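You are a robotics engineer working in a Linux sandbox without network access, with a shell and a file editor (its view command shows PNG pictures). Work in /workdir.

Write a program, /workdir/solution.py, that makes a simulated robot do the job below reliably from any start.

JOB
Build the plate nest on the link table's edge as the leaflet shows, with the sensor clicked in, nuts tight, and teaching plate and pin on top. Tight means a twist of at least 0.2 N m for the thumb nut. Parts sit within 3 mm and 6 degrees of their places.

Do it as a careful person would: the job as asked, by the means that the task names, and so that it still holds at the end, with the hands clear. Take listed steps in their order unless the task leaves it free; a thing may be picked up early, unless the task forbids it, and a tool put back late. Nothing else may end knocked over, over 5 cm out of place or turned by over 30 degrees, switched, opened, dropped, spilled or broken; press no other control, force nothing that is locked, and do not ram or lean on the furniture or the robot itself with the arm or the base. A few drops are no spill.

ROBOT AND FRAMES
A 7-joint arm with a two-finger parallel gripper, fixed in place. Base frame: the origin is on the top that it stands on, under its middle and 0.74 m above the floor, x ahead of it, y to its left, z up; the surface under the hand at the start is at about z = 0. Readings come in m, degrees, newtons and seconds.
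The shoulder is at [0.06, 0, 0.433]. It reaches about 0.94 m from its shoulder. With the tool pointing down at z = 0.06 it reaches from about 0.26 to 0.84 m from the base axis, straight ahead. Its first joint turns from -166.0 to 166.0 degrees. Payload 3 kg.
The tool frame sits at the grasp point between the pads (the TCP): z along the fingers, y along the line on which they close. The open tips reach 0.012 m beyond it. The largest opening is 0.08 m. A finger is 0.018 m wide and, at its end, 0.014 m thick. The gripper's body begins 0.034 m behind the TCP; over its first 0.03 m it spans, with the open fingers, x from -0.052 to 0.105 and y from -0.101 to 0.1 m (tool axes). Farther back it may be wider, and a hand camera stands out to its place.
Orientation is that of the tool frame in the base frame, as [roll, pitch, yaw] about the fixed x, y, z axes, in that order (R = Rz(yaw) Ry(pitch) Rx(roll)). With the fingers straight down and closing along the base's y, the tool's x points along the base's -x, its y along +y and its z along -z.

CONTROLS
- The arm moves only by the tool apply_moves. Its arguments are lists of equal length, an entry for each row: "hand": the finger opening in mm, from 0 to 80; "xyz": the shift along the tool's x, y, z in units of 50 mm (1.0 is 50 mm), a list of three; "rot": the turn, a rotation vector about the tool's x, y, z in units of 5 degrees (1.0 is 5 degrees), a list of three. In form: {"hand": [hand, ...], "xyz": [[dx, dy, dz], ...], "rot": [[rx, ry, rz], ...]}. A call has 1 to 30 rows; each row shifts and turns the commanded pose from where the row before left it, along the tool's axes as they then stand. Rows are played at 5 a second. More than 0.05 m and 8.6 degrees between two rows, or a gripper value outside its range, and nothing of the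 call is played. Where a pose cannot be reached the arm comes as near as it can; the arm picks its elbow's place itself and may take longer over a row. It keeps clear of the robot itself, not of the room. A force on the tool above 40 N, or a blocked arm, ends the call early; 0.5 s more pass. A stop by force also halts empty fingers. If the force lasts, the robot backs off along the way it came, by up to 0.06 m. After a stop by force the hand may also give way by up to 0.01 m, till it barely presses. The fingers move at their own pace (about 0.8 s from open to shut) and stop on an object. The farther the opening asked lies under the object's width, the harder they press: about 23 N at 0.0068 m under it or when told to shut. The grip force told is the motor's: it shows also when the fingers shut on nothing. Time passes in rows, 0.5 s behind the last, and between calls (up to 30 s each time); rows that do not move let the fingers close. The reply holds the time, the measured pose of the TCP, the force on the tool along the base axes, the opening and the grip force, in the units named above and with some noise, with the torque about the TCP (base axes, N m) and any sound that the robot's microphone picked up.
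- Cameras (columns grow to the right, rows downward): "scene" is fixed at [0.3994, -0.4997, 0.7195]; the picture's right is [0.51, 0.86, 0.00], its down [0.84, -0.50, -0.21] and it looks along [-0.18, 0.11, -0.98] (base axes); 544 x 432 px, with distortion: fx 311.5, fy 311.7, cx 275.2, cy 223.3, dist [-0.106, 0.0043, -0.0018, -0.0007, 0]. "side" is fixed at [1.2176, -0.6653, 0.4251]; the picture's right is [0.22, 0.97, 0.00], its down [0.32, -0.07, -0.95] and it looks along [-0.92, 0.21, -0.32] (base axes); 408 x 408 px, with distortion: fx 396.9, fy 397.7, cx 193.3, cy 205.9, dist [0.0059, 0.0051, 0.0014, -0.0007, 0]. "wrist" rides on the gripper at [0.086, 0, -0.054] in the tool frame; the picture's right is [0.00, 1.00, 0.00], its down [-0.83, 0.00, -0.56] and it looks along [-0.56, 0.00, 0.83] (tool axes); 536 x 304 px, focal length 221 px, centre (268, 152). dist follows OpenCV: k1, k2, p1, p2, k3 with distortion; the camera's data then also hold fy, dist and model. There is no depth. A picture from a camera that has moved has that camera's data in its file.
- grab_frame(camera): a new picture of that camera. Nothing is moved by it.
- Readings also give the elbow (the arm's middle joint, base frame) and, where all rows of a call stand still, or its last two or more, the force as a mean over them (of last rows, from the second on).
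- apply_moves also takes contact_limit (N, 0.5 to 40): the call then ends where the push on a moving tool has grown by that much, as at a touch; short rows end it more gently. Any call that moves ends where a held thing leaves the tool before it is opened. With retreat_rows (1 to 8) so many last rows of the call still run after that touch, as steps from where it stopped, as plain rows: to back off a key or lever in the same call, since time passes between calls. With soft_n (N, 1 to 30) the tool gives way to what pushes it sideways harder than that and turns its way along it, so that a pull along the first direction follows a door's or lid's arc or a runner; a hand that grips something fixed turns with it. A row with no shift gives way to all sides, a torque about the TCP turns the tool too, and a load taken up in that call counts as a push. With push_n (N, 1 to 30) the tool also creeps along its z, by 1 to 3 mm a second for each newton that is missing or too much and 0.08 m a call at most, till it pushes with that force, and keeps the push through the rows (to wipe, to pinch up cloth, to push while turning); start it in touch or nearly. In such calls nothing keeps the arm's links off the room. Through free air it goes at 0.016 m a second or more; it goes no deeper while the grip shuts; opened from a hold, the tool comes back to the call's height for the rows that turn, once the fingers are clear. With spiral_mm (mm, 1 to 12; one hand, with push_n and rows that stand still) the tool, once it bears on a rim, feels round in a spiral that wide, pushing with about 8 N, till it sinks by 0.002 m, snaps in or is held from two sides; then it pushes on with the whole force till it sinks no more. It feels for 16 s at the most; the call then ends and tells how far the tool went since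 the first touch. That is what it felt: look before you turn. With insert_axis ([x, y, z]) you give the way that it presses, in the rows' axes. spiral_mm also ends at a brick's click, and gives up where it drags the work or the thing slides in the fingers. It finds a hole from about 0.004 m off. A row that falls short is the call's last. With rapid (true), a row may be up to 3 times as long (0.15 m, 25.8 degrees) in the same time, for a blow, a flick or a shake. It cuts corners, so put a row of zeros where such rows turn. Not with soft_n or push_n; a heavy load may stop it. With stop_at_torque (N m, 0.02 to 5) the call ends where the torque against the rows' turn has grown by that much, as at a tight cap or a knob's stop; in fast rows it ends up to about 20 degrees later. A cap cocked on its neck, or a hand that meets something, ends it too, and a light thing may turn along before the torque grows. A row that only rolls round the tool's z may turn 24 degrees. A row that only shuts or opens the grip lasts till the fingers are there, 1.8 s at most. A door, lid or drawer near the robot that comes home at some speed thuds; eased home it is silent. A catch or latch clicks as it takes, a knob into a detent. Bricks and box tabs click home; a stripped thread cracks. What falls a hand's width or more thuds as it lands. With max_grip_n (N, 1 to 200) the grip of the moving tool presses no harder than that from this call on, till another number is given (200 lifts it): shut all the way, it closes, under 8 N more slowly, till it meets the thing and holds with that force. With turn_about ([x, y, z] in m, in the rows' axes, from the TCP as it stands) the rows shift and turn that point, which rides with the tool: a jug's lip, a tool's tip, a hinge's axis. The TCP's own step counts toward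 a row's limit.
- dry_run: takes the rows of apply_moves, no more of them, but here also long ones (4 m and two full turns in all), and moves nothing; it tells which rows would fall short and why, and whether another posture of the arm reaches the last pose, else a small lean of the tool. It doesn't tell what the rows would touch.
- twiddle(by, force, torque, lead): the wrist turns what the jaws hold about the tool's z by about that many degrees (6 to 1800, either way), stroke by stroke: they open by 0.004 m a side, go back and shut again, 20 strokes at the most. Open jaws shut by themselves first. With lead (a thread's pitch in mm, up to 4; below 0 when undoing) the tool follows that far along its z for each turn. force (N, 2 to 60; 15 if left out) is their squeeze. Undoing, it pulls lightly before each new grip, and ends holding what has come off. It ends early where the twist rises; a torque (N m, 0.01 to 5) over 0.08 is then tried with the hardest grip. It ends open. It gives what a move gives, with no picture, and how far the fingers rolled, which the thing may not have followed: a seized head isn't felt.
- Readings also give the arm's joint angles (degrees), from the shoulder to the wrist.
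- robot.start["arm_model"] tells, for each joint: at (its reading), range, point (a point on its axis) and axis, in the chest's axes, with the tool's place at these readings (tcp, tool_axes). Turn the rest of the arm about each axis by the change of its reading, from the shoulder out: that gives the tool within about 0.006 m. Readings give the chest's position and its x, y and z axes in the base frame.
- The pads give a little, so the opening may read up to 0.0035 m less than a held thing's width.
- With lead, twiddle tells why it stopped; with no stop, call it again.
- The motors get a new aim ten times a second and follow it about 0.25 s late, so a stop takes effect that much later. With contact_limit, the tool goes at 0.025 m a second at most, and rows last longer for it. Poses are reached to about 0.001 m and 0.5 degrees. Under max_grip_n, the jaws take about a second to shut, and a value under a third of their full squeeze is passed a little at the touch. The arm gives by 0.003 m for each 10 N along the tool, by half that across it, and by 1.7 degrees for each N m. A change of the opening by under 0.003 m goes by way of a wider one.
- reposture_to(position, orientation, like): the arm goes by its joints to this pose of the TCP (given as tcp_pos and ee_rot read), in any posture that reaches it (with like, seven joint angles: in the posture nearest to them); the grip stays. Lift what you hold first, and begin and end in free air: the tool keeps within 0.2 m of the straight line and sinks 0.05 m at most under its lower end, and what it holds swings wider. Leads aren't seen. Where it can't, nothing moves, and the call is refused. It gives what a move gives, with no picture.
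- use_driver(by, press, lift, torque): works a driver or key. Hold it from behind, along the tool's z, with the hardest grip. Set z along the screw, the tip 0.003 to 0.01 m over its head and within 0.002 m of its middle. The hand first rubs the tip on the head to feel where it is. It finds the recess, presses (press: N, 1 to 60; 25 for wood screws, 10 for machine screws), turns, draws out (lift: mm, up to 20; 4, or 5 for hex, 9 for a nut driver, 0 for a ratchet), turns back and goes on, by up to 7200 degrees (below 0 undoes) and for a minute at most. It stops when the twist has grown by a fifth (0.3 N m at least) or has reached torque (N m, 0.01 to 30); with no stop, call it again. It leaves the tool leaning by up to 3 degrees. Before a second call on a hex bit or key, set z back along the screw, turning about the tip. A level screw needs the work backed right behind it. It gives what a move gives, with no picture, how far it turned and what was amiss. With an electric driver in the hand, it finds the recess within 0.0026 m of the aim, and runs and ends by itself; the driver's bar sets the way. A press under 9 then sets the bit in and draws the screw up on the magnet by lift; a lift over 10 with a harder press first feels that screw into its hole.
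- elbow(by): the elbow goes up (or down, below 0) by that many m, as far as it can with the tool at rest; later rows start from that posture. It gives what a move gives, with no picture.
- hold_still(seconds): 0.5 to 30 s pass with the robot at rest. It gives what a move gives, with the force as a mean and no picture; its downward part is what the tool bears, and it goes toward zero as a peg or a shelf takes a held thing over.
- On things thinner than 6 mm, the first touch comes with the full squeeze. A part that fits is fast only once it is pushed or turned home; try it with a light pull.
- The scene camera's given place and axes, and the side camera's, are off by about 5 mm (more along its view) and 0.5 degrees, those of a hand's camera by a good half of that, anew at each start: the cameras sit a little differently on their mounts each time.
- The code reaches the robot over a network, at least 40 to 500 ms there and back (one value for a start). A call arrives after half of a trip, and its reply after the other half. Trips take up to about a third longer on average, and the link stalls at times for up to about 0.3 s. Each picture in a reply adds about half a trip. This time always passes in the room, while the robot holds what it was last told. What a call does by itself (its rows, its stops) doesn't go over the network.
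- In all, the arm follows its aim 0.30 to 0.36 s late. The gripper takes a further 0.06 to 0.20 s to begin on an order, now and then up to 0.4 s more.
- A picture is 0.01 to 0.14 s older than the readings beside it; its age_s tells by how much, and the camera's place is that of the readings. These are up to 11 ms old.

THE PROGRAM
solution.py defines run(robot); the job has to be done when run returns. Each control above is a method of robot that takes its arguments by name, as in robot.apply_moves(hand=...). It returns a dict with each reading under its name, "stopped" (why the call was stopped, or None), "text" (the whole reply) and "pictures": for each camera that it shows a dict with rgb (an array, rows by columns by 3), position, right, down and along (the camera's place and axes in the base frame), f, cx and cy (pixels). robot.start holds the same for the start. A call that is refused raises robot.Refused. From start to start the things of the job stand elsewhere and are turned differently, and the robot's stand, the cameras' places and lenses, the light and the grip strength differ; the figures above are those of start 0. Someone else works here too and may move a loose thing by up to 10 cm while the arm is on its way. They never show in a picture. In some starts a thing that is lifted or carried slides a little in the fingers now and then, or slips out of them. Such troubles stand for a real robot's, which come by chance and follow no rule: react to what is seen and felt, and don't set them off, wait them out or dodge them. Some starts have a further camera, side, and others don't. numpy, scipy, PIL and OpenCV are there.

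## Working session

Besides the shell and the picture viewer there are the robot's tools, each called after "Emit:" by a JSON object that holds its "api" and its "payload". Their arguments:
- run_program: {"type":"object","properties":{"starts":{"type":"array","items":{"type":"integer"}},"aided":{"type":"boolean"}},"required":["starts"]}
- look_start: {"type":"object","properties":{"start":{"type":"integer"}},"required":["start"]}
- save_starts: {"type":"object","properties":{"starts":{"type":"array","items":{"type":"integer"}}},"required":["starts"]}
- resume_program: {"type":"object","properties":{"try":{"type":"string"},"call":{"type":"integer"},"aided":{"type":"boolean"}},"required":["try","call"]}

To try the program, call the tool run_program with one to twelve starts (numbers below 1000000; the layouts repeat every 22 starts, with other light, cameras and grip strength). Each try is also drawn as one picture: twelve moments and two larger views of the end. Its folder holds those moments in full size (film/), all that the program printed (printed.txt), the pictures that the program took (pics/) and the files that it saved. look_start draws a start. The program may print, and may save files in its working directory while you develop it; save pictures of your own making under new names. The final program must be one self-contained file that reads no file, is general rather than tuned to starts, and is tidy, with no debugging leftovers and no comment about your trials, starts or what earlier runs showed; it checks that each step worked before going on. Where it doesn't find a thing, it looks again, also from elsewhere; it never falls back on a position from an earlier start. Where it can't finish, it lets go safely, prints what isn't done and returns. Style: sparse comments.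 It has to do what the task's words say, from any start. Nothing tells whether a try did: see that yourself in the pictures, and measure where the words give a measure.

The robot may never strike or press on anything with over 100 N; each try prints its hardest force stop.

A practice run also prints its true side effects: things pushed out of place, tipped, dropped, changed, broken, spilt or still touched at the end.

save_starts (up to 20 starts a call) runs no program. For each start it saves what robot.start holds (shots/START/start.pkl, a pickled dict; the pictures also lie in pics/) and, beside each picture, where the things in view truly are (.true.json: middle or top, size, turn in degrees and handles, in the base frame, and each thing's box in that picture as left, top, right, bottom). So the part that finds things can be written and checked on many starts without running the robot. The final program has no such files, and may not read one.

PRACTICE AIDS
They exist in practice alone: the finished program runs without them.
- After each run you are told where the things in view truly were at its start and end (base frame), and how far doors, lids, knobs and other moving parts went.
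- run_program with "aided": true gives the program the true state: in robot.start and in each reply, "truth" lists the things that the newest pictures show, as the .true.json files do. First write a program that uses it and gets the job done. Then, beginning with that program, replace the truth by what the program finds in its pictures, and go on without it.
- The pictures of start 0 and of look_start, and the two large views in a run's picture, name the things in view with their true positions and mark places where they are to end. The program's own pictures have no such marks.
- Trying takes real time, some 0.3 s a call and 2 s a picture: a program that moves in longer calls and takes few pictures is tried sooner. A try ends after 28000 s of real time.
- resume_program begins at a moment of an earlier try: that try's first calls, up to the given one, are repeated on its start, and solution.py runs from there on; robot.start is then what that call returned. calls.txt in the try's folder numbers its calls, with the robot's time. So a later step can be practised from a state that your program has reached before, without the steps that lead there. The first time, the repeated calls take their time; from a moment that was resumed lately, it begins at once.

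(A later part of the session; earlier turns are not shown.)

```bash
cd /workdir; cat src/e_find.py src/f_room.py
```

```text
# ---------------------------------------------------------------- finding things

def disc(radius, step):
    count = int(radius / step)
    moves = grid(*[np.arange(-count, count + 1) * step] * 2, [0.0])
    return moves[np.linalg.norm(moves, axis=1) <= radius + 1e-9]


def headings(thing, rest, step):
    """The ways a thing can be turned while it lies in one of its rests."""
    span = 2 * np.pi / max(thing.fold, 1)
    count = 1 if abs(rest[2, 2]) > 0.9 and not thing.fold else int(np.ceil(span * thing.shape.radius / step))
    return [turn(z=span * i / count) @ rest for i in range(count)]


def suited(views, thing, pose):
    on_table = thing.colour == 'steel' and not upright(pose) and pose[2, 3] < 12 * MM
    return [view.tints for view in views] if on_table else views


def search(thing, poses, moves, step, views, others, leeway=LYING, axes=None, possible=None):
    """The best fit near any of the poses shifted by any of the moves."""
    edge, colour, _ = sweep(thing, poses, moves, suited(views, thing, poses[0]), others, 0.6 * step, 50)
    scores = edge + 0.6 * colour
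    depth = min(np.linalg.norm(view.eye - poses[0][:3, 3]) for view in views)
    spread = np.clip(0.7 * step * views[0].focal / depth, 1.2, 6)
    ranked = [shift(*moves[scores[i].argmax()]) @ poses[i] for i in np.argsort(-scores.max(1))[:8]]
    best = list(itertools.islice(filter(possible or np.any, ranked), 2)) or ranked[:1]
    return max((polish(thing, pose, views, others, leeway, axes, spread) for pose in best), key=lambda fit: fit.score)


def polish(thing, pose, views, others, leeway, axes=None, spread=2.0):
    views = suited(views, thing, pose)
    refined = refine(thing.shape, pose, views, others, leeway, frame(apply(pose, thing.shape.centre), axes), spread)
    if not thing.fold:
        refined = refined @ turn(z=-rotvec(inverse(pose) @ refined)[2])
    return Fit(thing, refined, views, others)


class Fit:
    def __init__(self, thing, pose, views, others):
        self.pose = pose
        self.edge, self.colour, self.pixels = judge(thing, pose, views, others)
        self.score = self.edge + 0.3 * self.colour
        if thing.kind == 'sensor' and not upright(pose):
            self.score += 0.2 * lens_agreement(thing, pose, views, others)
        self.sure = self.edge > 0.27 and self.pixels > 9000 * thing.shape.radius
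        self.likely = (self.edge > 0.14 and self.colour > 0.3) or (self.sure and self.edge > 0.45 and thing.kind != 'guide')

    def __repr__(self):
        return f'e{self.edge:.2f} c{self.colour:.2f} px{self.pixels:.0f} at {(self.pose[:3, 3] / MM).round(1)} up{self.pose[2, 2]:.2f}'


def lens_agreement(sensor, pose, views, others):
    """Above 0 if the sensor's dark end shows where this pose has it."""
    votes = [0.0]
    for view, (height, side) in itertools.product(views, ((0.0, -1), (sensor.shape.high[2], 1))):
        point = apply(pose, [(0, 0, height)])
        if side * unit(view.eye - point[0]) @ pose[:3, 2] > 0.3 and view.shows(point, others)[0]:
            votes.append(side * (1 - 2 * sample(view.colours[sensor.colour], view.project(point))[0, 0]))
    return np.mean(votes)


def distinct(points, apart):
    kept = []
    for point in points:
        if all(np.linalg.norm(point - other) > apart for other in kept):
            kept.append(point)
    return kept


class Scene:
    """Where everything is believed to be."""

    def __init__(self):
        self.link = Thing('link table', LINK, 'black')
        self.leaflet = Thing('leaflet', LEAFLET, 'white', bulk=LEAFLET_BULK)
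        self.holder = Thing('parts holder', HOLDER, 'white')
        self.stand = Thing('stand', STAND, 'black')
        self.stand.pose = np.eye(4)
        self.parts = kit()
        self.table, self.letdowns = np.zeros((0, 2), np.float32), []
        self.give_berth(wide=True)

    def give_berth(self, wide):
        self.wide, self.leaflet.berth, self.stand.berth = (True, 8 * MM, 5 * MM) if wide else (False, 3 * MM, 2 * MM)

    def known(self, *but):
        things = [self.stand, self.leaflet, self.link, self.holder] + self.parts
        return [t for t in things if t.pose is not None and t not in but]

    def missing(self):
        parts = sorted(self.parts, key=lambda t: (t.colour == 'steel', t.colour == 'black', -t.shape.radius))
        return [t for t in [self.leaflet, self.link, self.holder] + parts if t.pose is None]

    def add_table(self, view):
        green = cv2.erode(((view.colours['table'] > 0.9) & ~view.mask([], 6)).astype(np.uint8), np.ones((5, 5), np.uint8))
        _, labels, stats, _ = cv2.connectedComponentsWithStats(green)
        points = view.on_plane(np.argwhere((labels > 0) & (stats[labels, 4] > 2000))[:, ::-1], 0)[:, :2]
        points = np.vstack([self.table, points[np.linalg.norm(points, axis=1) < 1.3]])
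        if len(points):
            self.table = cv2.convexHull(points.astype(np.float32))[:, 0]

    def inland(self, points):
        """Distance from the table's edge, below 0 beyond it."""
        inward = unit(np.roll(self.table, -1, 0) - self.table)[:, ::-1] * (-1, 1)
        return (np.atleast_2d(points)[:, :2] @ inward.T - np.sum(self.table * inward, 1)).min(1)

    def room_for(self, thing, pose):
        """Whether a thing could lie there: on the table, in nothing else and not right under the link table's top."""
        centre = apply(pose, thing.shape.centre)
        if sum(kind == thing.kind and np.linalg.norm(centre - place) < 0.015 for kind, place in self.letdowns) > 2:
            return False
        points = np.vstack([apply(pose, thinned(thing.skin, 300)), centre, np.maximum(centre, (-np.inf, -np.inf, 0.038))])
        return self.inland(centre)[0] > -0.01 and all(
            t.bulk.depth(apply(inverse(t.pose), points)).min() > -3.5 * MM - t.berth for t in self.known(thing))

    def link_fits(self, views):
        """The link table shows by its red dot on black."""
        dot, seeds = np.array([-70, 72.1, LINK_Z]) * MM, []
        for view in views:
            dark = cv2.blur(view.colours['black'], (25, 25))
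            red = (view.colours['red'] > 0.5) & ~view.mask(self.known())
            _, _, stats, middles = cv2.connectedComponentsWithStats(red.astype(np.uint8))
            for middle, area in zip(middles[1:], stats[1:, 4]):
                seed = view.on_plane(middle, dot[2])[0]
                size = area * (apply(view.inverse, seed)[2] / view.focal) ** 2 / (np.pi * (7 * MM) ** 2)
                if 0.3 < size < 2.5 and area > 3 and self.inland(seed)[0] > 0:
                    seeds.append((-sample(dark, middle[None, None])[0, 0], tuple(seed)))
        for seed in distinct([np.array(seed) for _, seed in sorted(seeds)], 8 * MM)[:4]:
            poses = [shift(*seed) @ turn(z=a) @ shift(*-dot) for a in np.arange(0, 360, 4) * DEG]
            yield search(self.link, poses, disc(5 * MM, 5 * MM), 5 * MM, views, self.known())

    def leaflet_fits(self, views):
        """The leaflet is the one big white sheet, with table round it."""
        def sheet(places):
            return np.c_[0.21 * places[:, 0], -0.096 + 0.153 * places[:, 1], 0.265 * np.maximum(places[:, 1], 0)]

        face = sheet(grid(np.linspace(-0.93, 0.93, 6), [0.04, 0.3, 0.6, 0.95]))
        round_it = sheet(np.vstack([grid(np.linspace(-0.93, 0.93, 8), [-0.12]), grid([-1.08, 1.08], [0.05, 0.25, 0.5])]))
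        maps = []
        for view in views:
            free, white, table = ~view.mask(self.known()), view.colours['white'], view.colours['table']
            maps.append([cv2.blur((m * free).astype(np.float32), (9, 9)) for m in (white - 3 * table, table - white)])

        def ranked(places, yaws):
            votes = np.zeros((len(yaws), len(places)))
            for (view, pair), (i, yaw) in itertools.product(zip(views, maps), enumerate(yaws)):
                for vote, points in zip(pair, (face, round_it)):
                    pixels = view.project(apply(turn(z=yaw), points) + places[:, None])
                    votes[i] += np.sum(sample(vote, pixels) * view.frames(pixels), 1)
            return [(places[votes[i].argmax()], yaws[i]) for i in np.argsort(-votes.max(1))]

        places = disc(1.1, 0.03)
        for place, yaw in ranked(places[self.inland(places) > -0.05], np.arange(0, 360, 10) * DEG)[:3]:
            place, yaw = ranked(place + disc(0.05, 0.007), yaw + np.arange(-8, 9, 2) * DEG)[0]
            poses = [shift(*place) @ turn(z=yaw + a * DEG) for a in range(-4, 5)]
            yield search(self.leaflet, poses, disc(0.025, 4 * MM), 4 * MM, views, self.known())

    def patches(self, views, colour, heights, width, others):
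        """Places where the pictures agree on a patch of colour that nothing known accounts for, the best first."""
        cell, low = 3 * MM, self.table.min(0)
        size = np.ceil((self.table.max(0) - low) / cell).astype(int)
        columns, rows = np.arange(size[0], dtype=np.float32), np.arange(size[1], dtype=np.float32)[:, None]
        votes = np.zeros((size[1], size[0], 2), np.float32)
        for view in views:
            free = (~view.mask(others)).astype(np.float32)
            layers = np.dstack([view.colours[colour] * free, free])
            for height in heights:
                to_view = view.matrix @ view.inverse[:3] @ [[cell, 0, low[0]], [0, cell, low[1]], [0, 0, height], [0, 0, 1]]
                depth = float(to_view[2, 0]) * columns + float(to_view[2, 1]) * rows + float(to_view[2, 2])
                weight = (depth > 0.03) * (0.8 / len(heights) / np.maximum(depth, 0.15))
                votes += weight[..., None] * cv2.warpPerspective(layers, to_view, size, flags=cv2.WARP_INVERSE_MAP | 1)
        votes = cv2.GaussianBlur(votes, (0, 0), 0.25 * width / cell)
        share = votes[..., 0] / (votes[..., 1] + 1)
        share -= 0.95 * cv2.GaussianBlur(share, (0, 0), 1.4 * width / cell)
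        peaks = np.argwhere((share > 0.1) & (share >= cv2.dilate(share, np.ones((5, 5), np.uint8))))
        peaks = peaks[np.argsort(-share[tuple(peaks.T)])]
        places = np.c_[low + cell * peaks[:, ::-1], np.zeros(len(peaks))]
        return distinct(places[self.inland(places) > 0][:60], 0.5 * width)

    def levels(self, thing):
        """The flat tops that a fallen part may lie on: their heights, and the things that they belong to."""
        tops = [(self.link, LINK_Z), (self.link, BRACKET_Z), (self.holder, 18.6)]
        tops += [(part, part.shape.solids[0][1, 0, 2] / MM) for part in self.parts if part.fold == 2]
        return [(t.pose[2, 3] + height * MM, t) for t, height in tops if t in self.known(thing)]

    def seeds(self, thing, views, fallen, level=0.0, support=None):
        size, others = thing.shape.high - thing.shape.low, self.known(thing)
        if support:
            others = [t for t in others if t.colour == thing.colour != 'black' or t.shape.radius < 0.04]
        heights = level + np.array([0.15, 0.55] if fallen else [0.3, 0.65]) * size[2]
        seeds = self.patches(views, thing.colour, heights, size[:2].mean(), others)
        if thing.colour == 'steel':
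            seeds = distinct(self.patches(views, 'glint', level + size[2:], 8 * MM, others)[:8] + seeds[:10], 5 * MM)
        seeds = [seed + level * UP for seed in seeds]
        if support:
            seeds = [s for s in seeds if support.shape.depth(apply(inverse(support.pose), [s - 2 * MM * UP]))[0] < 0]
        return seeds[:{'steel': 18, 'black': 12}.get(thing.colour, 4) // (3 if support else 1)]

    def fits(self, thing, views, fallen):
        """Places for a thing; one that may have fallen can lie any way up, and on top of something."""
        if thing is self.link or thing is self.leaflet:
            yield from self.link_fits(views) if thing is self.link else self.leaflet_fits(views)
            return
        step, others = max(2.5 * MM, thing.shape.radius / 16), self.known(thing)
        moves = disc(0.5 * thing.shape.radius + 3 * MM, step)
        for level in [(0.0, None)] + self.levels(thing) * fallen:
            for seed in self.seeds(thing, views, fallen, *level):
                near = sorted([v for v in views if v.shows(seed[None] + 0.02 * UP, [self.leaflet]).all()],
                              key=lambda view: np.linalg.norm(view.eye - seed))[:4]
                for rest in thing.rests[:None if fallen else 1] if near else ():
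                    poses = [shift(*seed) @ pose for pose in headings(thing, rest, 2.5 * step)]
                    if thing.colour not in ('black', 'steel') or sweep(thing, poses[::3], moves, suited(near, thing, rest), others, step / 2, 40)[0].max() > 0.1:
                        yield search(thing, poses, moves, step, near, others, possible=functools.partial(self.room_for, thing))


# ---------------------------------------------------------------- free space

AMPLE = 20 * MM


class Room:
    """The space that the known things leave for the arm."""

    def __init__(self, things, model):
        self.things, self.model = things, model
        self.skins = [apply(t.pose, t.skin) for t in things]
        self.low = np.array([skin.min(0) - t.berth for skin, t in zip(self.skins, things)])
        self.high = np.array([skin.max(0) + t.berth for skin, t in zip(self.skins, things)])

    def _near(self, low, high):
        index = np.flatnonzero(np.all((self.low < high + AMPLE) & (self.high > low - AMPLE), axis=1))
        return [(self.things[i], self.skins[i]) for i in index]

    def gap(self, shape, pose):
        """The distance from a shape to the nearest thing, up to AMPLE."""
        corners, to_local, gap = apply(pose, shape.corners), inverse(pose), AMPLE
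        for thing, skin in self._near(corners.min(0), corners.max(0)):
            local = to_local[:3, :3] @ skin.T + to_local[:3, 3:]
            beyond = np.maximum(shape.low[:, None] - local, local - shape.high[:, None]).max(0)
            local = local[:, beyond < gap + thing.berth]
            if local.size:
                gap = min(gap, shape.depth(local.T).min() - thing.berth)
        return gap

    def hand_gap(self, tool, opening):
        """What is left between the hand and anything else; below 0 if it comes too near."""
        fingers = finger_shape(round(opening))
        if apply(tool, fingers.corners)[:, 2].min() < 0.5 * MM or apply(tool, HAND.corners)[:, 2].min() < 2.5 * MM:
            return -AMPLE
        gap = self.gap(fingers, tool) - 0.7 * MM
        return gap if gap < 0 else min(gap, self.gap(HAND, tool) - 3 * MM)

    def arm_clear(self, joints):
        centres, radii = self.model.links(joints)
        return np.all(centres[:, 2] > radii + 0.01) and all(
            np.all(t.bulk.depth(apply(inverse(t.pose), centres)) > radii)
            for t, _ in self._near((centres - radii[:, None]).min(0), (centres + radii[:, None]).max(0)))

    def posture(self, tool, seed=None):
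        """Joint angles that reach the pose with the arm clear, or None."""
        joints = self.model.reach(tool) if seed is None else self.model.solve(tool, seed, slack=3.5 * DEG)
        return joints if joints is not None and self.arm_clear(joints) else None

    def margin(self, tool, opening, load):
        gap = self.hand_gap(tool, opening)
        return gap if load is None or gap < 0 else min(gap, self.gap(load.shape, tool @ load.grip))

    def line_clear(self, start, end, opening, load):
        """Whether a straight move keeps its distance, as far as its ends allow."""
        count = int(distance(start, end) / 0.015) + 2
        margins = [self.margin(blend(start, end, i / count), opening, load) for i in range(count + 1)]
        return min(margins[1:-1]) > min(margins[0], margins[-1], 5 * MM) - 1 * MM

    def swing_clear(self, start, end, opening, load, floor):
        count = int(np.abs(end - start) @ [0.8, 0.8, 0.6, 0.5, 0.25, 0.25, 0.15] / 0.025) + 1
        for i in sorted(range(count + 1), key=lambda i: abs(i - count / 2)):
            joints = start + (end - start) * i / count
            tool = self.model.forward(joints)[0]
            if tool[2, 3] < floor or self.margin(tool, opening, load) < 12 * MM or not self.arm_clear(joints):
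                return False
        return True

    def lifts(self, tool, height, opening, load, seed=None):
        """A pose at least that high, and its joint angles, that a straight line from the tool leads to."""
        outward = (tool[:3, 3] - self.model.shoulder) * (1, 1, 0)
        radius, rise = np.linalg.norm(outward), max(height - tool[2, 3], 0)
        ease = np.clip(np.clip(radius, 0.36, 0.7) - radius, -rise, rise) * unit(outward)
        for move in [np.zeros(3), ease, -0.8 * rise * tool[:3, 2] * (1, 1, 0)] + compass(0.7 * rise, 8 * (rise > 0.05)):
            pose = shift(*move) @ raised(tool, rise)
            joints = self.posture(pose, seed) if self.margin(pose, opening, load) > 12 * MM else None
            if joints is not None and (not rise or self.line_clear(tool, pose, opening, load)):
                return pose, joints
        return None

    def route(self, start, joints, goal, opening, load, floor):
        """The lowest way to the goal: where to rise to, and the postures to swing through from there."""
        for height in (0.0, 0.12, 0.15, 0.19, 0.24, 0.29, 0.34, 0.38):
            first = self.lifts(start, max(height, floor), opening, load, joints)
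            last = first and self.lifts(goal, max(height, floor), opening, load)
            if last and self.swing_clear(first[1], last[1], opening, load, max(floor - 0.025, 0.07)):
                swing = last[1] - first[1]
                hops = int(np.abs(swing) @ [1, 0.5, 1, 0.3, 0.2, 0.2, 0.1] / (75 * DEG)) + 1
                postures = [first[1] + swing * i / hops for i in range(1, hops)]
                return first[0], [(self.model.forward(q)[0], q) for q in postures] + [last]
        return None
```

```bash
cd /workdir; cat src/g_look.py src/h_plan.py
```

```text
# ---------------------------------------------------------------- moving about and looking

class Trouble(Exception):
    """A step went wrong and has to be begun afresh."""


class Replan(Exception):
    """Things do not lie quite as the plan had them."""


class Hopeless(Exception):
    """The job cannot be finished."""


class Explorer:
    """Moves the hand through free space and keeps the scene up to date from its pictures."""

    def __init__(self, robot):
        self.robot, self.arm, self.lens, self.scene = robot, Arm(robot), Lens(), Scene()
        self.optics = robot.start['pictures']['wrist']
        self.overview = View(robot.start['pictures']['scene'], Lens(), self.arm.pose, self.arm.gap, fixed=True)
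        self.scene.add_table(self.overview)
        self.views, self.held = [], None

    def room(self, *but):
        return Room(self.scene.known(self.held, *but), self.arm.model)

    def floor(self):
        """Until the tall things are known the hand stays above them."""
        return 0.33 if self.scene.leaflet.pose is None or self.scene.link.pose is None else 0.0

    def travel(self, goal, opening=None):
        arm = self.arm
        opening = arm.opening if opening is None else opening
        width = arm.gap if self.held else max(opening, arm.gap)
        route = self.room().route(arm.pose, arm.joints, goal, width, self.held, self.floor())
        if route is None:
            raise Trouble('there is no free way for the arm')
        rise, swings = route
        if distance(rise, arm.pose) > 2 * MM or opening != arm.opening:
            self.move([rise], opening)
        for pose, joints in swings:
            try:
                arm.reposture(pose, joints)
            except self.robot.Refused as refusal:
                raise Trouble('the arm cannot swing that way') from refusal
            if arm.reading['stopped']:
                raise Trouble('the arm was stopped on its way')
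        if distance(arm.aim, goal) > 0.1 * MM:
            self.move([goal] * 3)

    def move(self, poses, opening=None, **options):
        if not self.arm.play(poses, opening, **options):
            raise Trouble('the arm was stopped on its way')

    def look(self):
        if self.held:
            self.held.pose = self.arm.pose @ self.held.grip
        picture = self.robot.grab_frame(camera='wrist')['pictures']['wrist']
        view = View(picture, self.lens, self.arm.pose, self.arm.gap + 2 * bool(self.held))
        self.views = self.views[-19:] + [view]
        return view

    def viewpoints(self, aim, ranges):
        """Sights of a point from all round."""
        for span, pitch, yaw in itertools.product(ranges, (30, 5), range(0, 360, 40)):
            camera = self.lens.camera(tool_pose((0, 0, 0), yaw * DEG, pitch * DEG))
            place = aim - span * unit(camera[:3, 2] - 0.12 * camera[:3, 1]) - camera[:3, 3]
            place[2] = max(place[2], self.floor())
            tool = tool_pose(place, yaw * DEG, pitch * DEG)
            yield Sight(self.optics, self.lens.camera(tool), tool, 80)

    def visit(self, sights, worth):
        """Takes a picture from the best of the sights that the arm can get to."""
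        room, options = self.room(), []
        for value, sight in sorted(((worth(s), s) for s in sights), key=lambda pair: -pair[0]):
            joints = room.posture(sight.tool) if value > 0 and room.hand_gap(sight.tool, 80) > 14 * MM else None
            if joints is not None:
                options.append((value / (1 + 0.08 * np.abs(joints - self.arm.joints).sum()), sight.tool))
            if len(options) == 8:
                break
        for _, tool in sorted(options, key=lambda option: -option[0]):
            if room.route(self.arm.pose, self.arm.joints, tool, 80, None, self.floor()):
                self.travel(tool, 80)
                return self.look()
        return None

    def look_closer(self, thing):
        spots, others = apply(thing.pose, thing.spots), self.scene.known(thing)
        before = [unit(view.eye - thing.centre) for view in self.views if view.shows(spots, others).mean() > 0.5]

        def worth(sight):
            ray = sight.eye - thing.centre
            novelty = min([np.linalg.norm(unit(ray) - earlier) for earlier in before] + [0.6])
            return sight.shows(spots, others).mean() ** 2 * (0.2 + novelty) / np.linalg.norm(ray)

        span = 0.15 + 1.5 * thing.shape.radius
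        return self.visit(self.viewpoints(thing.centre, (span, span + 0.06)), worth)

    def look_further(self, centre, radius, span):
        """Looks at the stretch of table that has been seen least."""
        scene, shoulder = self.scene, self.arm.model.shoulder
        cells = disc(0.9, 0.03) + (shoulder[0], shoulder[1], 0.015)
        cells = cells[scene.inland(cells) > 0]
        for thing in scene.known():
            cells = cells[thing.bulk.depth(apply(inverse(thing.pose), cells)) > 3 * MM]
        tall = [t for t in scene.known() if t.shape.radius > 0.12]

        def seen(sight):
            return sight.shows(cells, tall) * (0.4 / np.linalg.norm(cells - sight.eye, axis=1)) ** 2

        need = np.exp(-1.5 * sum(map(seen, self.views), np.zeros(len(cells))))
        need /= 1 + (np.linalg.norm((cells - centre)[:, :2], axis=1) / radius) ** 4
        cells, need = cells[need > 0.03 * need.max()], need[need > 0.03 * need.max()]
        nearby = np.linalg.norm(cells[::3, None] - cells, axis=2) < 0.35 * span
        aims = distinct(cells[::3][np.argsort(-(nearby @ need))], 0.4 * span)[:3]
        sights = [sight for aim in aims for sight in self.viewpoints(aim, [span])]
        return self.visit(sights, lambda sight: need @ np.minimum(seen(sight), 1))

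    def locate(self, thing, fits, fallen):
        """Gives a thing the best place that the pictures offer, and tells how well it fits."""
        key = thing.kind, thing.colour
        if key not in fits:
            views = self.views + [self.overview] * (thing is self.scene.leaflet)
            fits[key] = sorted(self.scene.fits(thing, views, fallen), key=lambda fit: -fit.score)
        for fit in fits[key]:
            if fit.likely and self.scene.room_for(thing, fit.pose):
                thing.pose = fit.pose
                return fit
        return None

    def confirm(self, thing, fits, fallen):
        """Finds a thing; where the pictures leave a doubt it looks from nearer."""
        doubted = []
        for _ in range(4):
            thing.pose = None
            fit = self.locate(thing, fits, fallen)
            note(thing, fit)
            if fit is None or sum(distance(fit.pose, pose) < 0.012 for pose in doubted) > 1:
                return
            if fit.sure and (doubted or upright(fit.pose) and not fallen):
                return
            doubted.append(fit.pose)
            if not self.look_closer(thing):
                return
            fits.clear()
        thing.pose = None

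    def survey(self, things, centre, radius, fallen=False):
        """Looks over the table till these things are found, or more pictures bring nothing."""
        for count in range(14):
            fits = {}
            for thing in self.scene.missing():
                if thing in things and self.views:
                    self.confirm(thing, fits, thing in self.scene.parts and (fallen or count % 3 == 2))
            if all(thing.pose is not None for thing in things):
                return True
            view = self.look_further(centre, radius * (1 + count / 6), 0.4 if count < 6 or self.floor() else 0.24)
            if view:
                self.scene.add_table(view)
        return False

    def explore(self):
        scene = self.scene
        guess = max(scene.link_fits([self.overview]), key=lambda fit: fit.score, default=None)
        centre = guess.pose[:3, 3] if guess and guess.likely else self.arm.pose[:3, 3]
        note('guess', guess)
        if not self.survey([scene.link, scene.leaflet], centre, 0.3):
            raise Trouble('the link table and the leaflet were not both found')
        self.calibrate()
        self.survey(scene.missing(), scene.link.centre, 0.42)
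        scene.leaflet.pose = polish(scene.leaflet, scene.leaflet.pose, self.views, scene.known(scene.leaflet), LYING, spread=4).pose

    def calibrate(self):
        """Learns how the camera sits from pictures of the link table with only the last joint turned."""
        link, views, room = self.scene.link, [], self.room()
        place = apply(link.pose, (0, 0, 0.155))
        outward = np.arctan2(*(place - self.arm.model.shoulder)[1::-1])
        for roll in (-190, -100, -10, 80):
            tool = tool_pose(place, outward + (180 - roll) * DEG)
            if room.hand_gap(tool, 80) > 13 * MM and room.posture(tool) is not None:
                self.travel(tool, 80)
                views.append(self.look())
        calibrate(self.lens, [link], views, self.scene.known(), (6, 4, 3, 2, 1.4, 1, 0.7, 0.7, 0.7))
        for view in self.views:
            view.place(self.lens.camera(view.tool))
        note('mount', (self.lens.mount[:3] / MM).round(2), (self.lens.mount[3:] / DEG).round(2),
             [Fit(link, link.pose, [view], self.scene.known(link)) for view in views])


# ---------------------------------------------------------------- planning

def across(*headings):
    return [turn(z=heading * DEG)[:3, 1] for heading in headings]


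PAD, PAD_MIDDLE, HOVER = 8.7 * MM, 3 * MM, 65 * MM
NUT_GRIP, NUT_OPEN = 18 * MM, 36
ALL_ROUND, LENGTHWISE = across(*range(0, 360, 15)), (UP, -UP)
Hold = collections.namedtuple('Hold', 'width middle floor axes asides')
HOLDS = {  # in mm: where the pads take a part, what they must stay above, how they close and how far aside they may sit
    'sensor': Hold(15.8, (0, 0, 26), 8, ALL_ROUND, (0, 3, 6)),
    'spacer': Hold(43.6, (0, 0, 10), 0, across(0, 180), (0, 10, 20, 30)),
    'deck': Hold(49.8, (0, 0, 5), 0, across(0, 180), (0, 10, 20)),
    'nut': Hold(25.8, (0, 0, 11), 0, ALL_ROUND, (0, 3, 6)),
    'guide': Hold(21.8, (0, 0, 24), 12, across(0, 90, 180, 270), (0, 4, 8, 11)),
    'plate': Hold(28.0, (0, 0, 20), 7.2, ALL_ROUND, (0, 3, 6)),
    'pin': Hold(16.0, (0, 0, 29), 18, ALL_ROUND, (0, 3, 6)),
}
TOWS = {  # further holds, good only for getting a part into the open
    'sensor': [Hold(35.0, (0, 0, 17.5), 0, LENGTHWISE, (0, 3))],
    'deck': [Hold(36.5, (i * 56.7, j * 40, 5), 0, across(90, 270), (0,)) for i, j in CORNERS],
    'nut': [Hold(16.7, (0, 0, 8.3), 0, LENGTHWISE, (0, 3, 6))],
    'guide': [Hold(42.6, (0, 0, 21.3), 0, LENGTHWISE, (0, 3))],
}
ENTRY = {  # how deep a part goes into its place
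    'sensor': BRACKET_Z - LINK_Z, 'spacer': STUD_Z - BRACKET_Z, 'deck': STUD_Z - DECK_Z + 10, 'nut': STUD_Z - THREAD_Z,
    'guide': 12, 'plate': 10, 'pin': 19,
}
PRESS_SPOTS = {  # where a fingertip can bear on a part to slide it, in each quarter of its top
    'spacer': ((18, 0), (33, 11)), 'deck': ((20, 0), (58, 0)), 'plate': ((45, 0), (0, 30), (48, 28)), 'nut': ((0, 0),),
}
Plan = collections.namedtuple('Plan', 'cost grasp goal')
NO_PLAN = Plan(np.inf, None, None)


def crowding(gap):
    return 4 * np.exp(-gap / (2.5 * MM))


def strain(joints):
    """The cost of a stretched arm or a wrist near the end of its turn."""
    roll = abs(joints[6] / DEG + 45)
    return 0.03 * max(45 - joints[3] / DEG, 0) ** 1.5 + 0.3 * max(-26 - joints[5] / DEG, 0) + 0.002 * roll + 0.1 * max(roll - 140, 0)


class Grasp:
    """A way to take a part where it lies."""

    def __init__(self, part, pose, hold, axis, pitch, aside):
        closing, self.width, self.tows = pose[:3, :3] @ axis, hold.width, hold is not HOLDS[part.kind]
        yaw = np.arctan2(-closing[0], closing[1])
        floor = apply(pose, part.shape.corners)[:, 2].min() + hold.floor * MM * upright(pose)
        middle = apply(pose, np.array(hold.middle) * MM) + aside * MM * np.array([np.cos(yaw), np.sin(yaw), 0])
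        middle[2] = max(middle[2], floor + PAD * (abs(np.sin(pitch * DEG)) + np.cos(pitch * DEG)) + 2.6 * MM)
        self.tool = backed(tool_pose(middle, yaw, pitch * DEG), PAD_MIDDLE)
        self.grip = inverse(self.tool) @ pose
        self.family = (hold.middle, tuple(axis) if part.fold or not upright(pose) else (), pitch, aside)
        self.cost = 0.04 * abs(pitch) + 0.003 * max(abs(pitch) - 20, 0) ** 2 + 1.5 * abs(aside) / max(*hold.asides, 1)
        self.cost += self.tows * (2.5 + 0.04 * abs(pitch))
        self.opening = self.approach = self.exit = self.effort = None

    @classmethod
    def all(cls, part, pose):
        pitches = (-30, -20, -10, -5, 0, 5, 10, 20, 30, 37, 44) if upright(pose) else (-34, -28, -20, -10, 0, 10, 20, 30, 38, 45)
        found = [cls(part, pose, hold, axis, pitch, aside)
                 for hold in [HOLDS[part.kind]] + TOWS.get(part.kind, []) for axis in hold.axes if abs(pose[2, :3] @ axis) < 0.13
                 for pitch in pitches for aside in {side * a for a in hold.asides for side in SIDES}]
        return sorted(found, key=lambda grasp: grasp.cost)


class Planner:
    """Chooses how to take one part from among other things, and where to put it."""

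    def __init__(self, scene, model, part, things=None):
        self.scene, self.model, self.part = scene, model, part
        self.room = Room(scene.known(part) if things is None else things, model)
        self.grasps = {}

    def taking(self, grasp):
        """The cost of getting the fingers round the part and the part out of its place."""
        room = self.room
        if room.hand_gap(grasp.tool, grasp.width + 5) < 0 or HAND.depth(apply(grasp.grip, self.part.skin)).min() < 3 * MM:
            return np.inf
        joints = room.posture(grasp.tool)
        cost = np.inf if joints is None else self.way_in(grasp)
        grasp.exit = self.way_out(grasp) if cost < np.inf else None
        return np.inf if grasp.exit is None else cost + 20 * np.linalg.norm(grasp.exit) + strain(joints)

    def way_in(self, grasp):
        """Chooses the opening and two poses to come by, along the fingers or else from the side; gives the cost."""
        room, tool = self.room, grasp.tool
        over = apply(tool @ grasp.grip, self.part.shape.corners)[:, 2].max() - tool[2, 3] + 0.018
        ways = [(0, backed(tool, HOVER), backed(tool, 0.045))]
        ways += [(3, shift(*way) @ raised(tool, HOVER), raised(tool, over)) for way in compass(0.05, 8)]
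        for extra, hover, knee in ways:
            if room.hand_gap(hover, grasp.width + 14) > 5 * MM and all(room.posture(pose) is not None for pose in (hover, knee)):
                path = [blend(tool, knee, t) for t in (0, 0.3, 0.6, 1)] + [blend(knee, hover, 0.5)]
                gaps = [(min(room.hand_gap(pose, grasp.width + spare) for pose in path), spare) for spare in (14, 9, 5)]
                options = [(crowding(gap) + crowding(spare * MM / 2), grasp.width + spare) for gap, spare in gaps if gap > 0]
                if options:
                    cost, grasp.opening = min(options)
                    grasp.approach = [inverse(tool) @ hover, inverse(tool) @ knee]
                    return cost + extra
        return np.inf

    def way_out(self, grasp):
        """The sideways move, if any is needed, after which the part can rise."""
        def gaps(tool):
            return np.array([self.room.gap(self.part.shape, tool @ grasp.grip), self.room.hand_gap(tool, grasp.width)])

        tool = raised(grasp.tool, 2 * MM)
        least = np.minimum(gaps(tool) - 0.5 * MM, (2.5 * MM, 1.5 * MM))
        ways = [way for length in (6, 12, 20, 32, 48) for way in compass(length * MM, 12)]
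        for way in [np.zeros(3)] + ways:
            out = shift(*way) @ tool
            path = [raised(out, h * MM) for h in (30, 40, 20, 10, 50, 70)] + [blend(tool, out, t) for t in (1, 0.6, 0.3)]
            if all(np.all(gaps(pose) > least) for pose in path) and self.room.posture(raised(out, 0.07)) is not None:
                return way
        return None

    def leaving(self, grasp, goal, entry):
        """The cost of bringing the held part down onto the goal, so deep into a seat, and letting it go."""
        room, tool = self.room, goal @ inverse(grasp.grip)
        if lean(tool) > 64 or room.hand_gap(tool, grasp.width + 7) < -0.5 * MM:
            return np.inf
        above = raised(tool, entry + 0.035)
        gap = min(room.hand_gap(pose, grasp.width + 7) for pose in (
            raised(tool, 6 * MM), blend(tool, above, 0.5), above, backed(raised(tool, 3 * MM), 0.03)))
        joints = room.posture(tool) if gap > 0 else None
        if joints is None or room.posture(above) is None:
            return np.inf
        return crowding(gap) + (0.05 if entry else 0.02) * lean(tool) + strain(joints)

    def best_leaving(self, grasp, goal, entry):
        """The cheapest of the goal's alike turns."""
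        count = self.part.fold or 24
        goals = [goal @ turn(z=2 * np.pi * i / count) for i in range(count)]
        return min(((self.leaving(grasp, goal, entry), goal) for goal in goals), key=lambda pair: pair[0])

    def best(self, pose, goal, entry, limit):
        """The cheapest way under the limit to bring the part from this pose to the goal."""
        if pose.tobytes() not in self.grasps:
            self.grasps[pose.tobytes()] = Grasp.all(self.part, pose)
        plan, leavings = NO_PLAN, {}
        for grasp in self.grasps[pose.tobytes()]:
            if grasp.cost + leavings.get(grasp.family, [0])[0] + 0.4 >= limit or (entry and grasp.tows):
                continue
            if grasp.effort is None:
                grasp.effort = grasp.cost + self.taking(grasp)
            if grasp.effort < limit:
                if grasp.family not in leavings:
                    cost, turned = self.best_leaving(grasp, goal, entry)
                    leavings[grasp.family] = cost, turned @ inverse(grasp.grip)
                cost, tool = leavings[grasp.family]
                if grasp.effort + cost < limit:
                    limit = grasp.effort + cost
                    plan = Plan(limit, grasp, tool @ grasp.grip)
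        return plan

    def takes(self, pose):
        return any(self.taking(grasp) < 9 for grasp in Grasp.all(self.part, pose))

    def to_seat(self, pose, seat, limit=13.0):
        return self.best(pose, seat, ENTRY[self.part.kind] * MM, limit)

    def openness(self, places):
        """For places on the table: the room round the part there, and what crowding and reach would cost."""
        radius = np.linalg.norm((places - self.model.shoulder)[:, :2], axis=1)
        free = self.scene.inland(places) + 0.03
        for thing, height in itertools.product(self.room.things, (0.005, 0.04, 0.085)):
            free = np.minimum(free, thing.bulk.depth(apply(inverse(thing.pose), places + height * UP)) - 3 * thing.berth)
        size = self.part.shape.high[:2].min()
        free = np.where(self.scene.inland(places) > self.part.shape.radius + 0.02, free - size, -1)
        return free, 25 * np.maximum(0.08 - free, 0) + 12 * np.maximum(np.abs(radius - 0.52) - 0.13, 0)

    def stopovers(self, near, rest):
        """Poses in the open in which the part can be set down for a new grasp."""
        places = disc(0.78, 0.02) + self.model.shoulder * (1, 1, 0)
        free, cost = self.openness(places)
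        cost = cost + 2 * np.linalg.norm(places - near, axis=1)
        spots = distinct(places[free > 0.015][np.argsort(cost[free > 0.015])][:250], 0.06)[:6]
        count = 1 if upright(rest) and not self.part.fold else 8 // max(self.part.fold, 1)
        stops = [shift(*spot) @ turn(z=i * np.pi / 4) @ rest for spot in spots for i in range(count)]
        return (stop for stop in stops if self.room.gap(self.part.shape, stop) > 12 * MM)

    def to_stopover(self, pose, rest, later, seat, limit):
        """A way to a place where, as things will stand later, the part is handy."""
        for stop in later.stopovers(pose[:3, 3], rest):
            plan = self.best(pose, stop, 0, limit)
            if plan.grasp and later.handy(plan.goal, seat):
                return plan
        return NO_PLAN

    def handy(self, pose, seat):
        """Whether the part is easy to seat from there or, if it lies on its side, to stand up."""
        return (self.to_seat(pose, seat, 5.5) if upright(pose) else self.to_stopover(pose, np.eye(4), self, seat, 10)).grasp

    def fingertip_poses(self, pose):
        """Tool poses in which the shut fingertips bear on the part."""
        part = self.part
        if upright(pose):
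            top = part.shape.solids[0][1, 0, 2] / MM
            spots = {(i * x, j * y, top) for x, y in PRESS_SPOTS.get(part.kind, ()) for i, j in CORNERS}
            spots = [apply(pose, np.array(spot) * MM) for spot in sorted(spots, key=np.linalg.norm)]
        else:
            spots = [np.r_[apply(pose, np.array(HOLDS[part.kind].middle) * MM)[:2], apply(pose, part.shape.corners)[:, 2].max()]]
        return [tool_pose(spot, yaw * DEG, pitch * DEG) @ shift(9 * MM * np.sign(pitch), 0, -11.7 * MM)
                for pitch in (0, 12, -12, 24, -24, 36) for spot in spots for yaw in range(0, 360, 20)]

    def slide(self, pose, later, seat):
        """Where to press on the part, and the way to slide it along the table to where it can be taken."""
        room, shape = self.room, self.part.shape

        def hand_clear(tool):
            return room.hand_gap(tool, 0) > 2 * MM and room.posture(tool) is not None

        def part_clear(way):
            count = int(np.linalg.norm(way) / (8 * MM)) + 1
            return all(room.gap(shape, shift(*way * (i + 1) / count) @ pose) > least for i in range(count))

        itself, least = Room([self.part.at(pose)], self.model), min(room.gap(shape, pose) - 0.5 * MM, 4 * MM)
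        tools = (tool for tool in self.fingertip_poses(pose) if itself.hand_gap(raised(tool, 3 * MM), 0) > 1.5 * MM
                 and hand_clear(tool) and hand_clear(raised(tool, 0.03)) and hand_clear(backed(tool, HOVER)))
        tools = sorted(itertools.islice(tools, 30), key=lambda tool: crowding(room.hand_gap(tool, 0) / 2) + 0.04 * lean(tool)
                       + strain(room.posture(tool)))
        ways = disc(0.2, 0.0125)
        cost = later.openness(apply(pose, shape.centre) * (1, 1, 0) + ways)[1] + 4 * np.linalg.norm(ways, axis=1)
        ways = (way for way in ways[np.argsort(cost)] if np.linalg.norm(way) > 0.02 and part_clear(way))
        for way in itertools.islice(ways, 12 if tools else 0):
            tool = next((tool for tool in tools if all(hand_clear(shift(*t * way) @ tool) for t in np.linspace(1, 0.1, 8))), None)
            if tool is not None and later.handy(shift(*way) @ pose, seat):
                return tool, way
        return None

    def stroke(self, seat):
        """The yaw from which an upright hand can turn a nut farthest, and how far."""
        outward = np.arctan2(*(seat[:3, 3] - self.model.shoulder)[1::-1])
        yaws = outward + np.arange(360, 89, -15) * DEG
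        tools = [tool_pose(seat[:3, 3] + NUT_GRIP * UP, yaw) for yaw in yaws]
        clear = [self.room.hand_gap(tool, NUT_OPEN) > 0 and self.room.posture(tool) is not None for tool in tools]
        runs = [[yaws[i] for i in run] for free, run in itertools.groupby(range(len(yaws)), clear.__getitem__) if free]
        run = max(runs, key=len, default=[0.0])
        return run[0], run[0] - run[-1]
```

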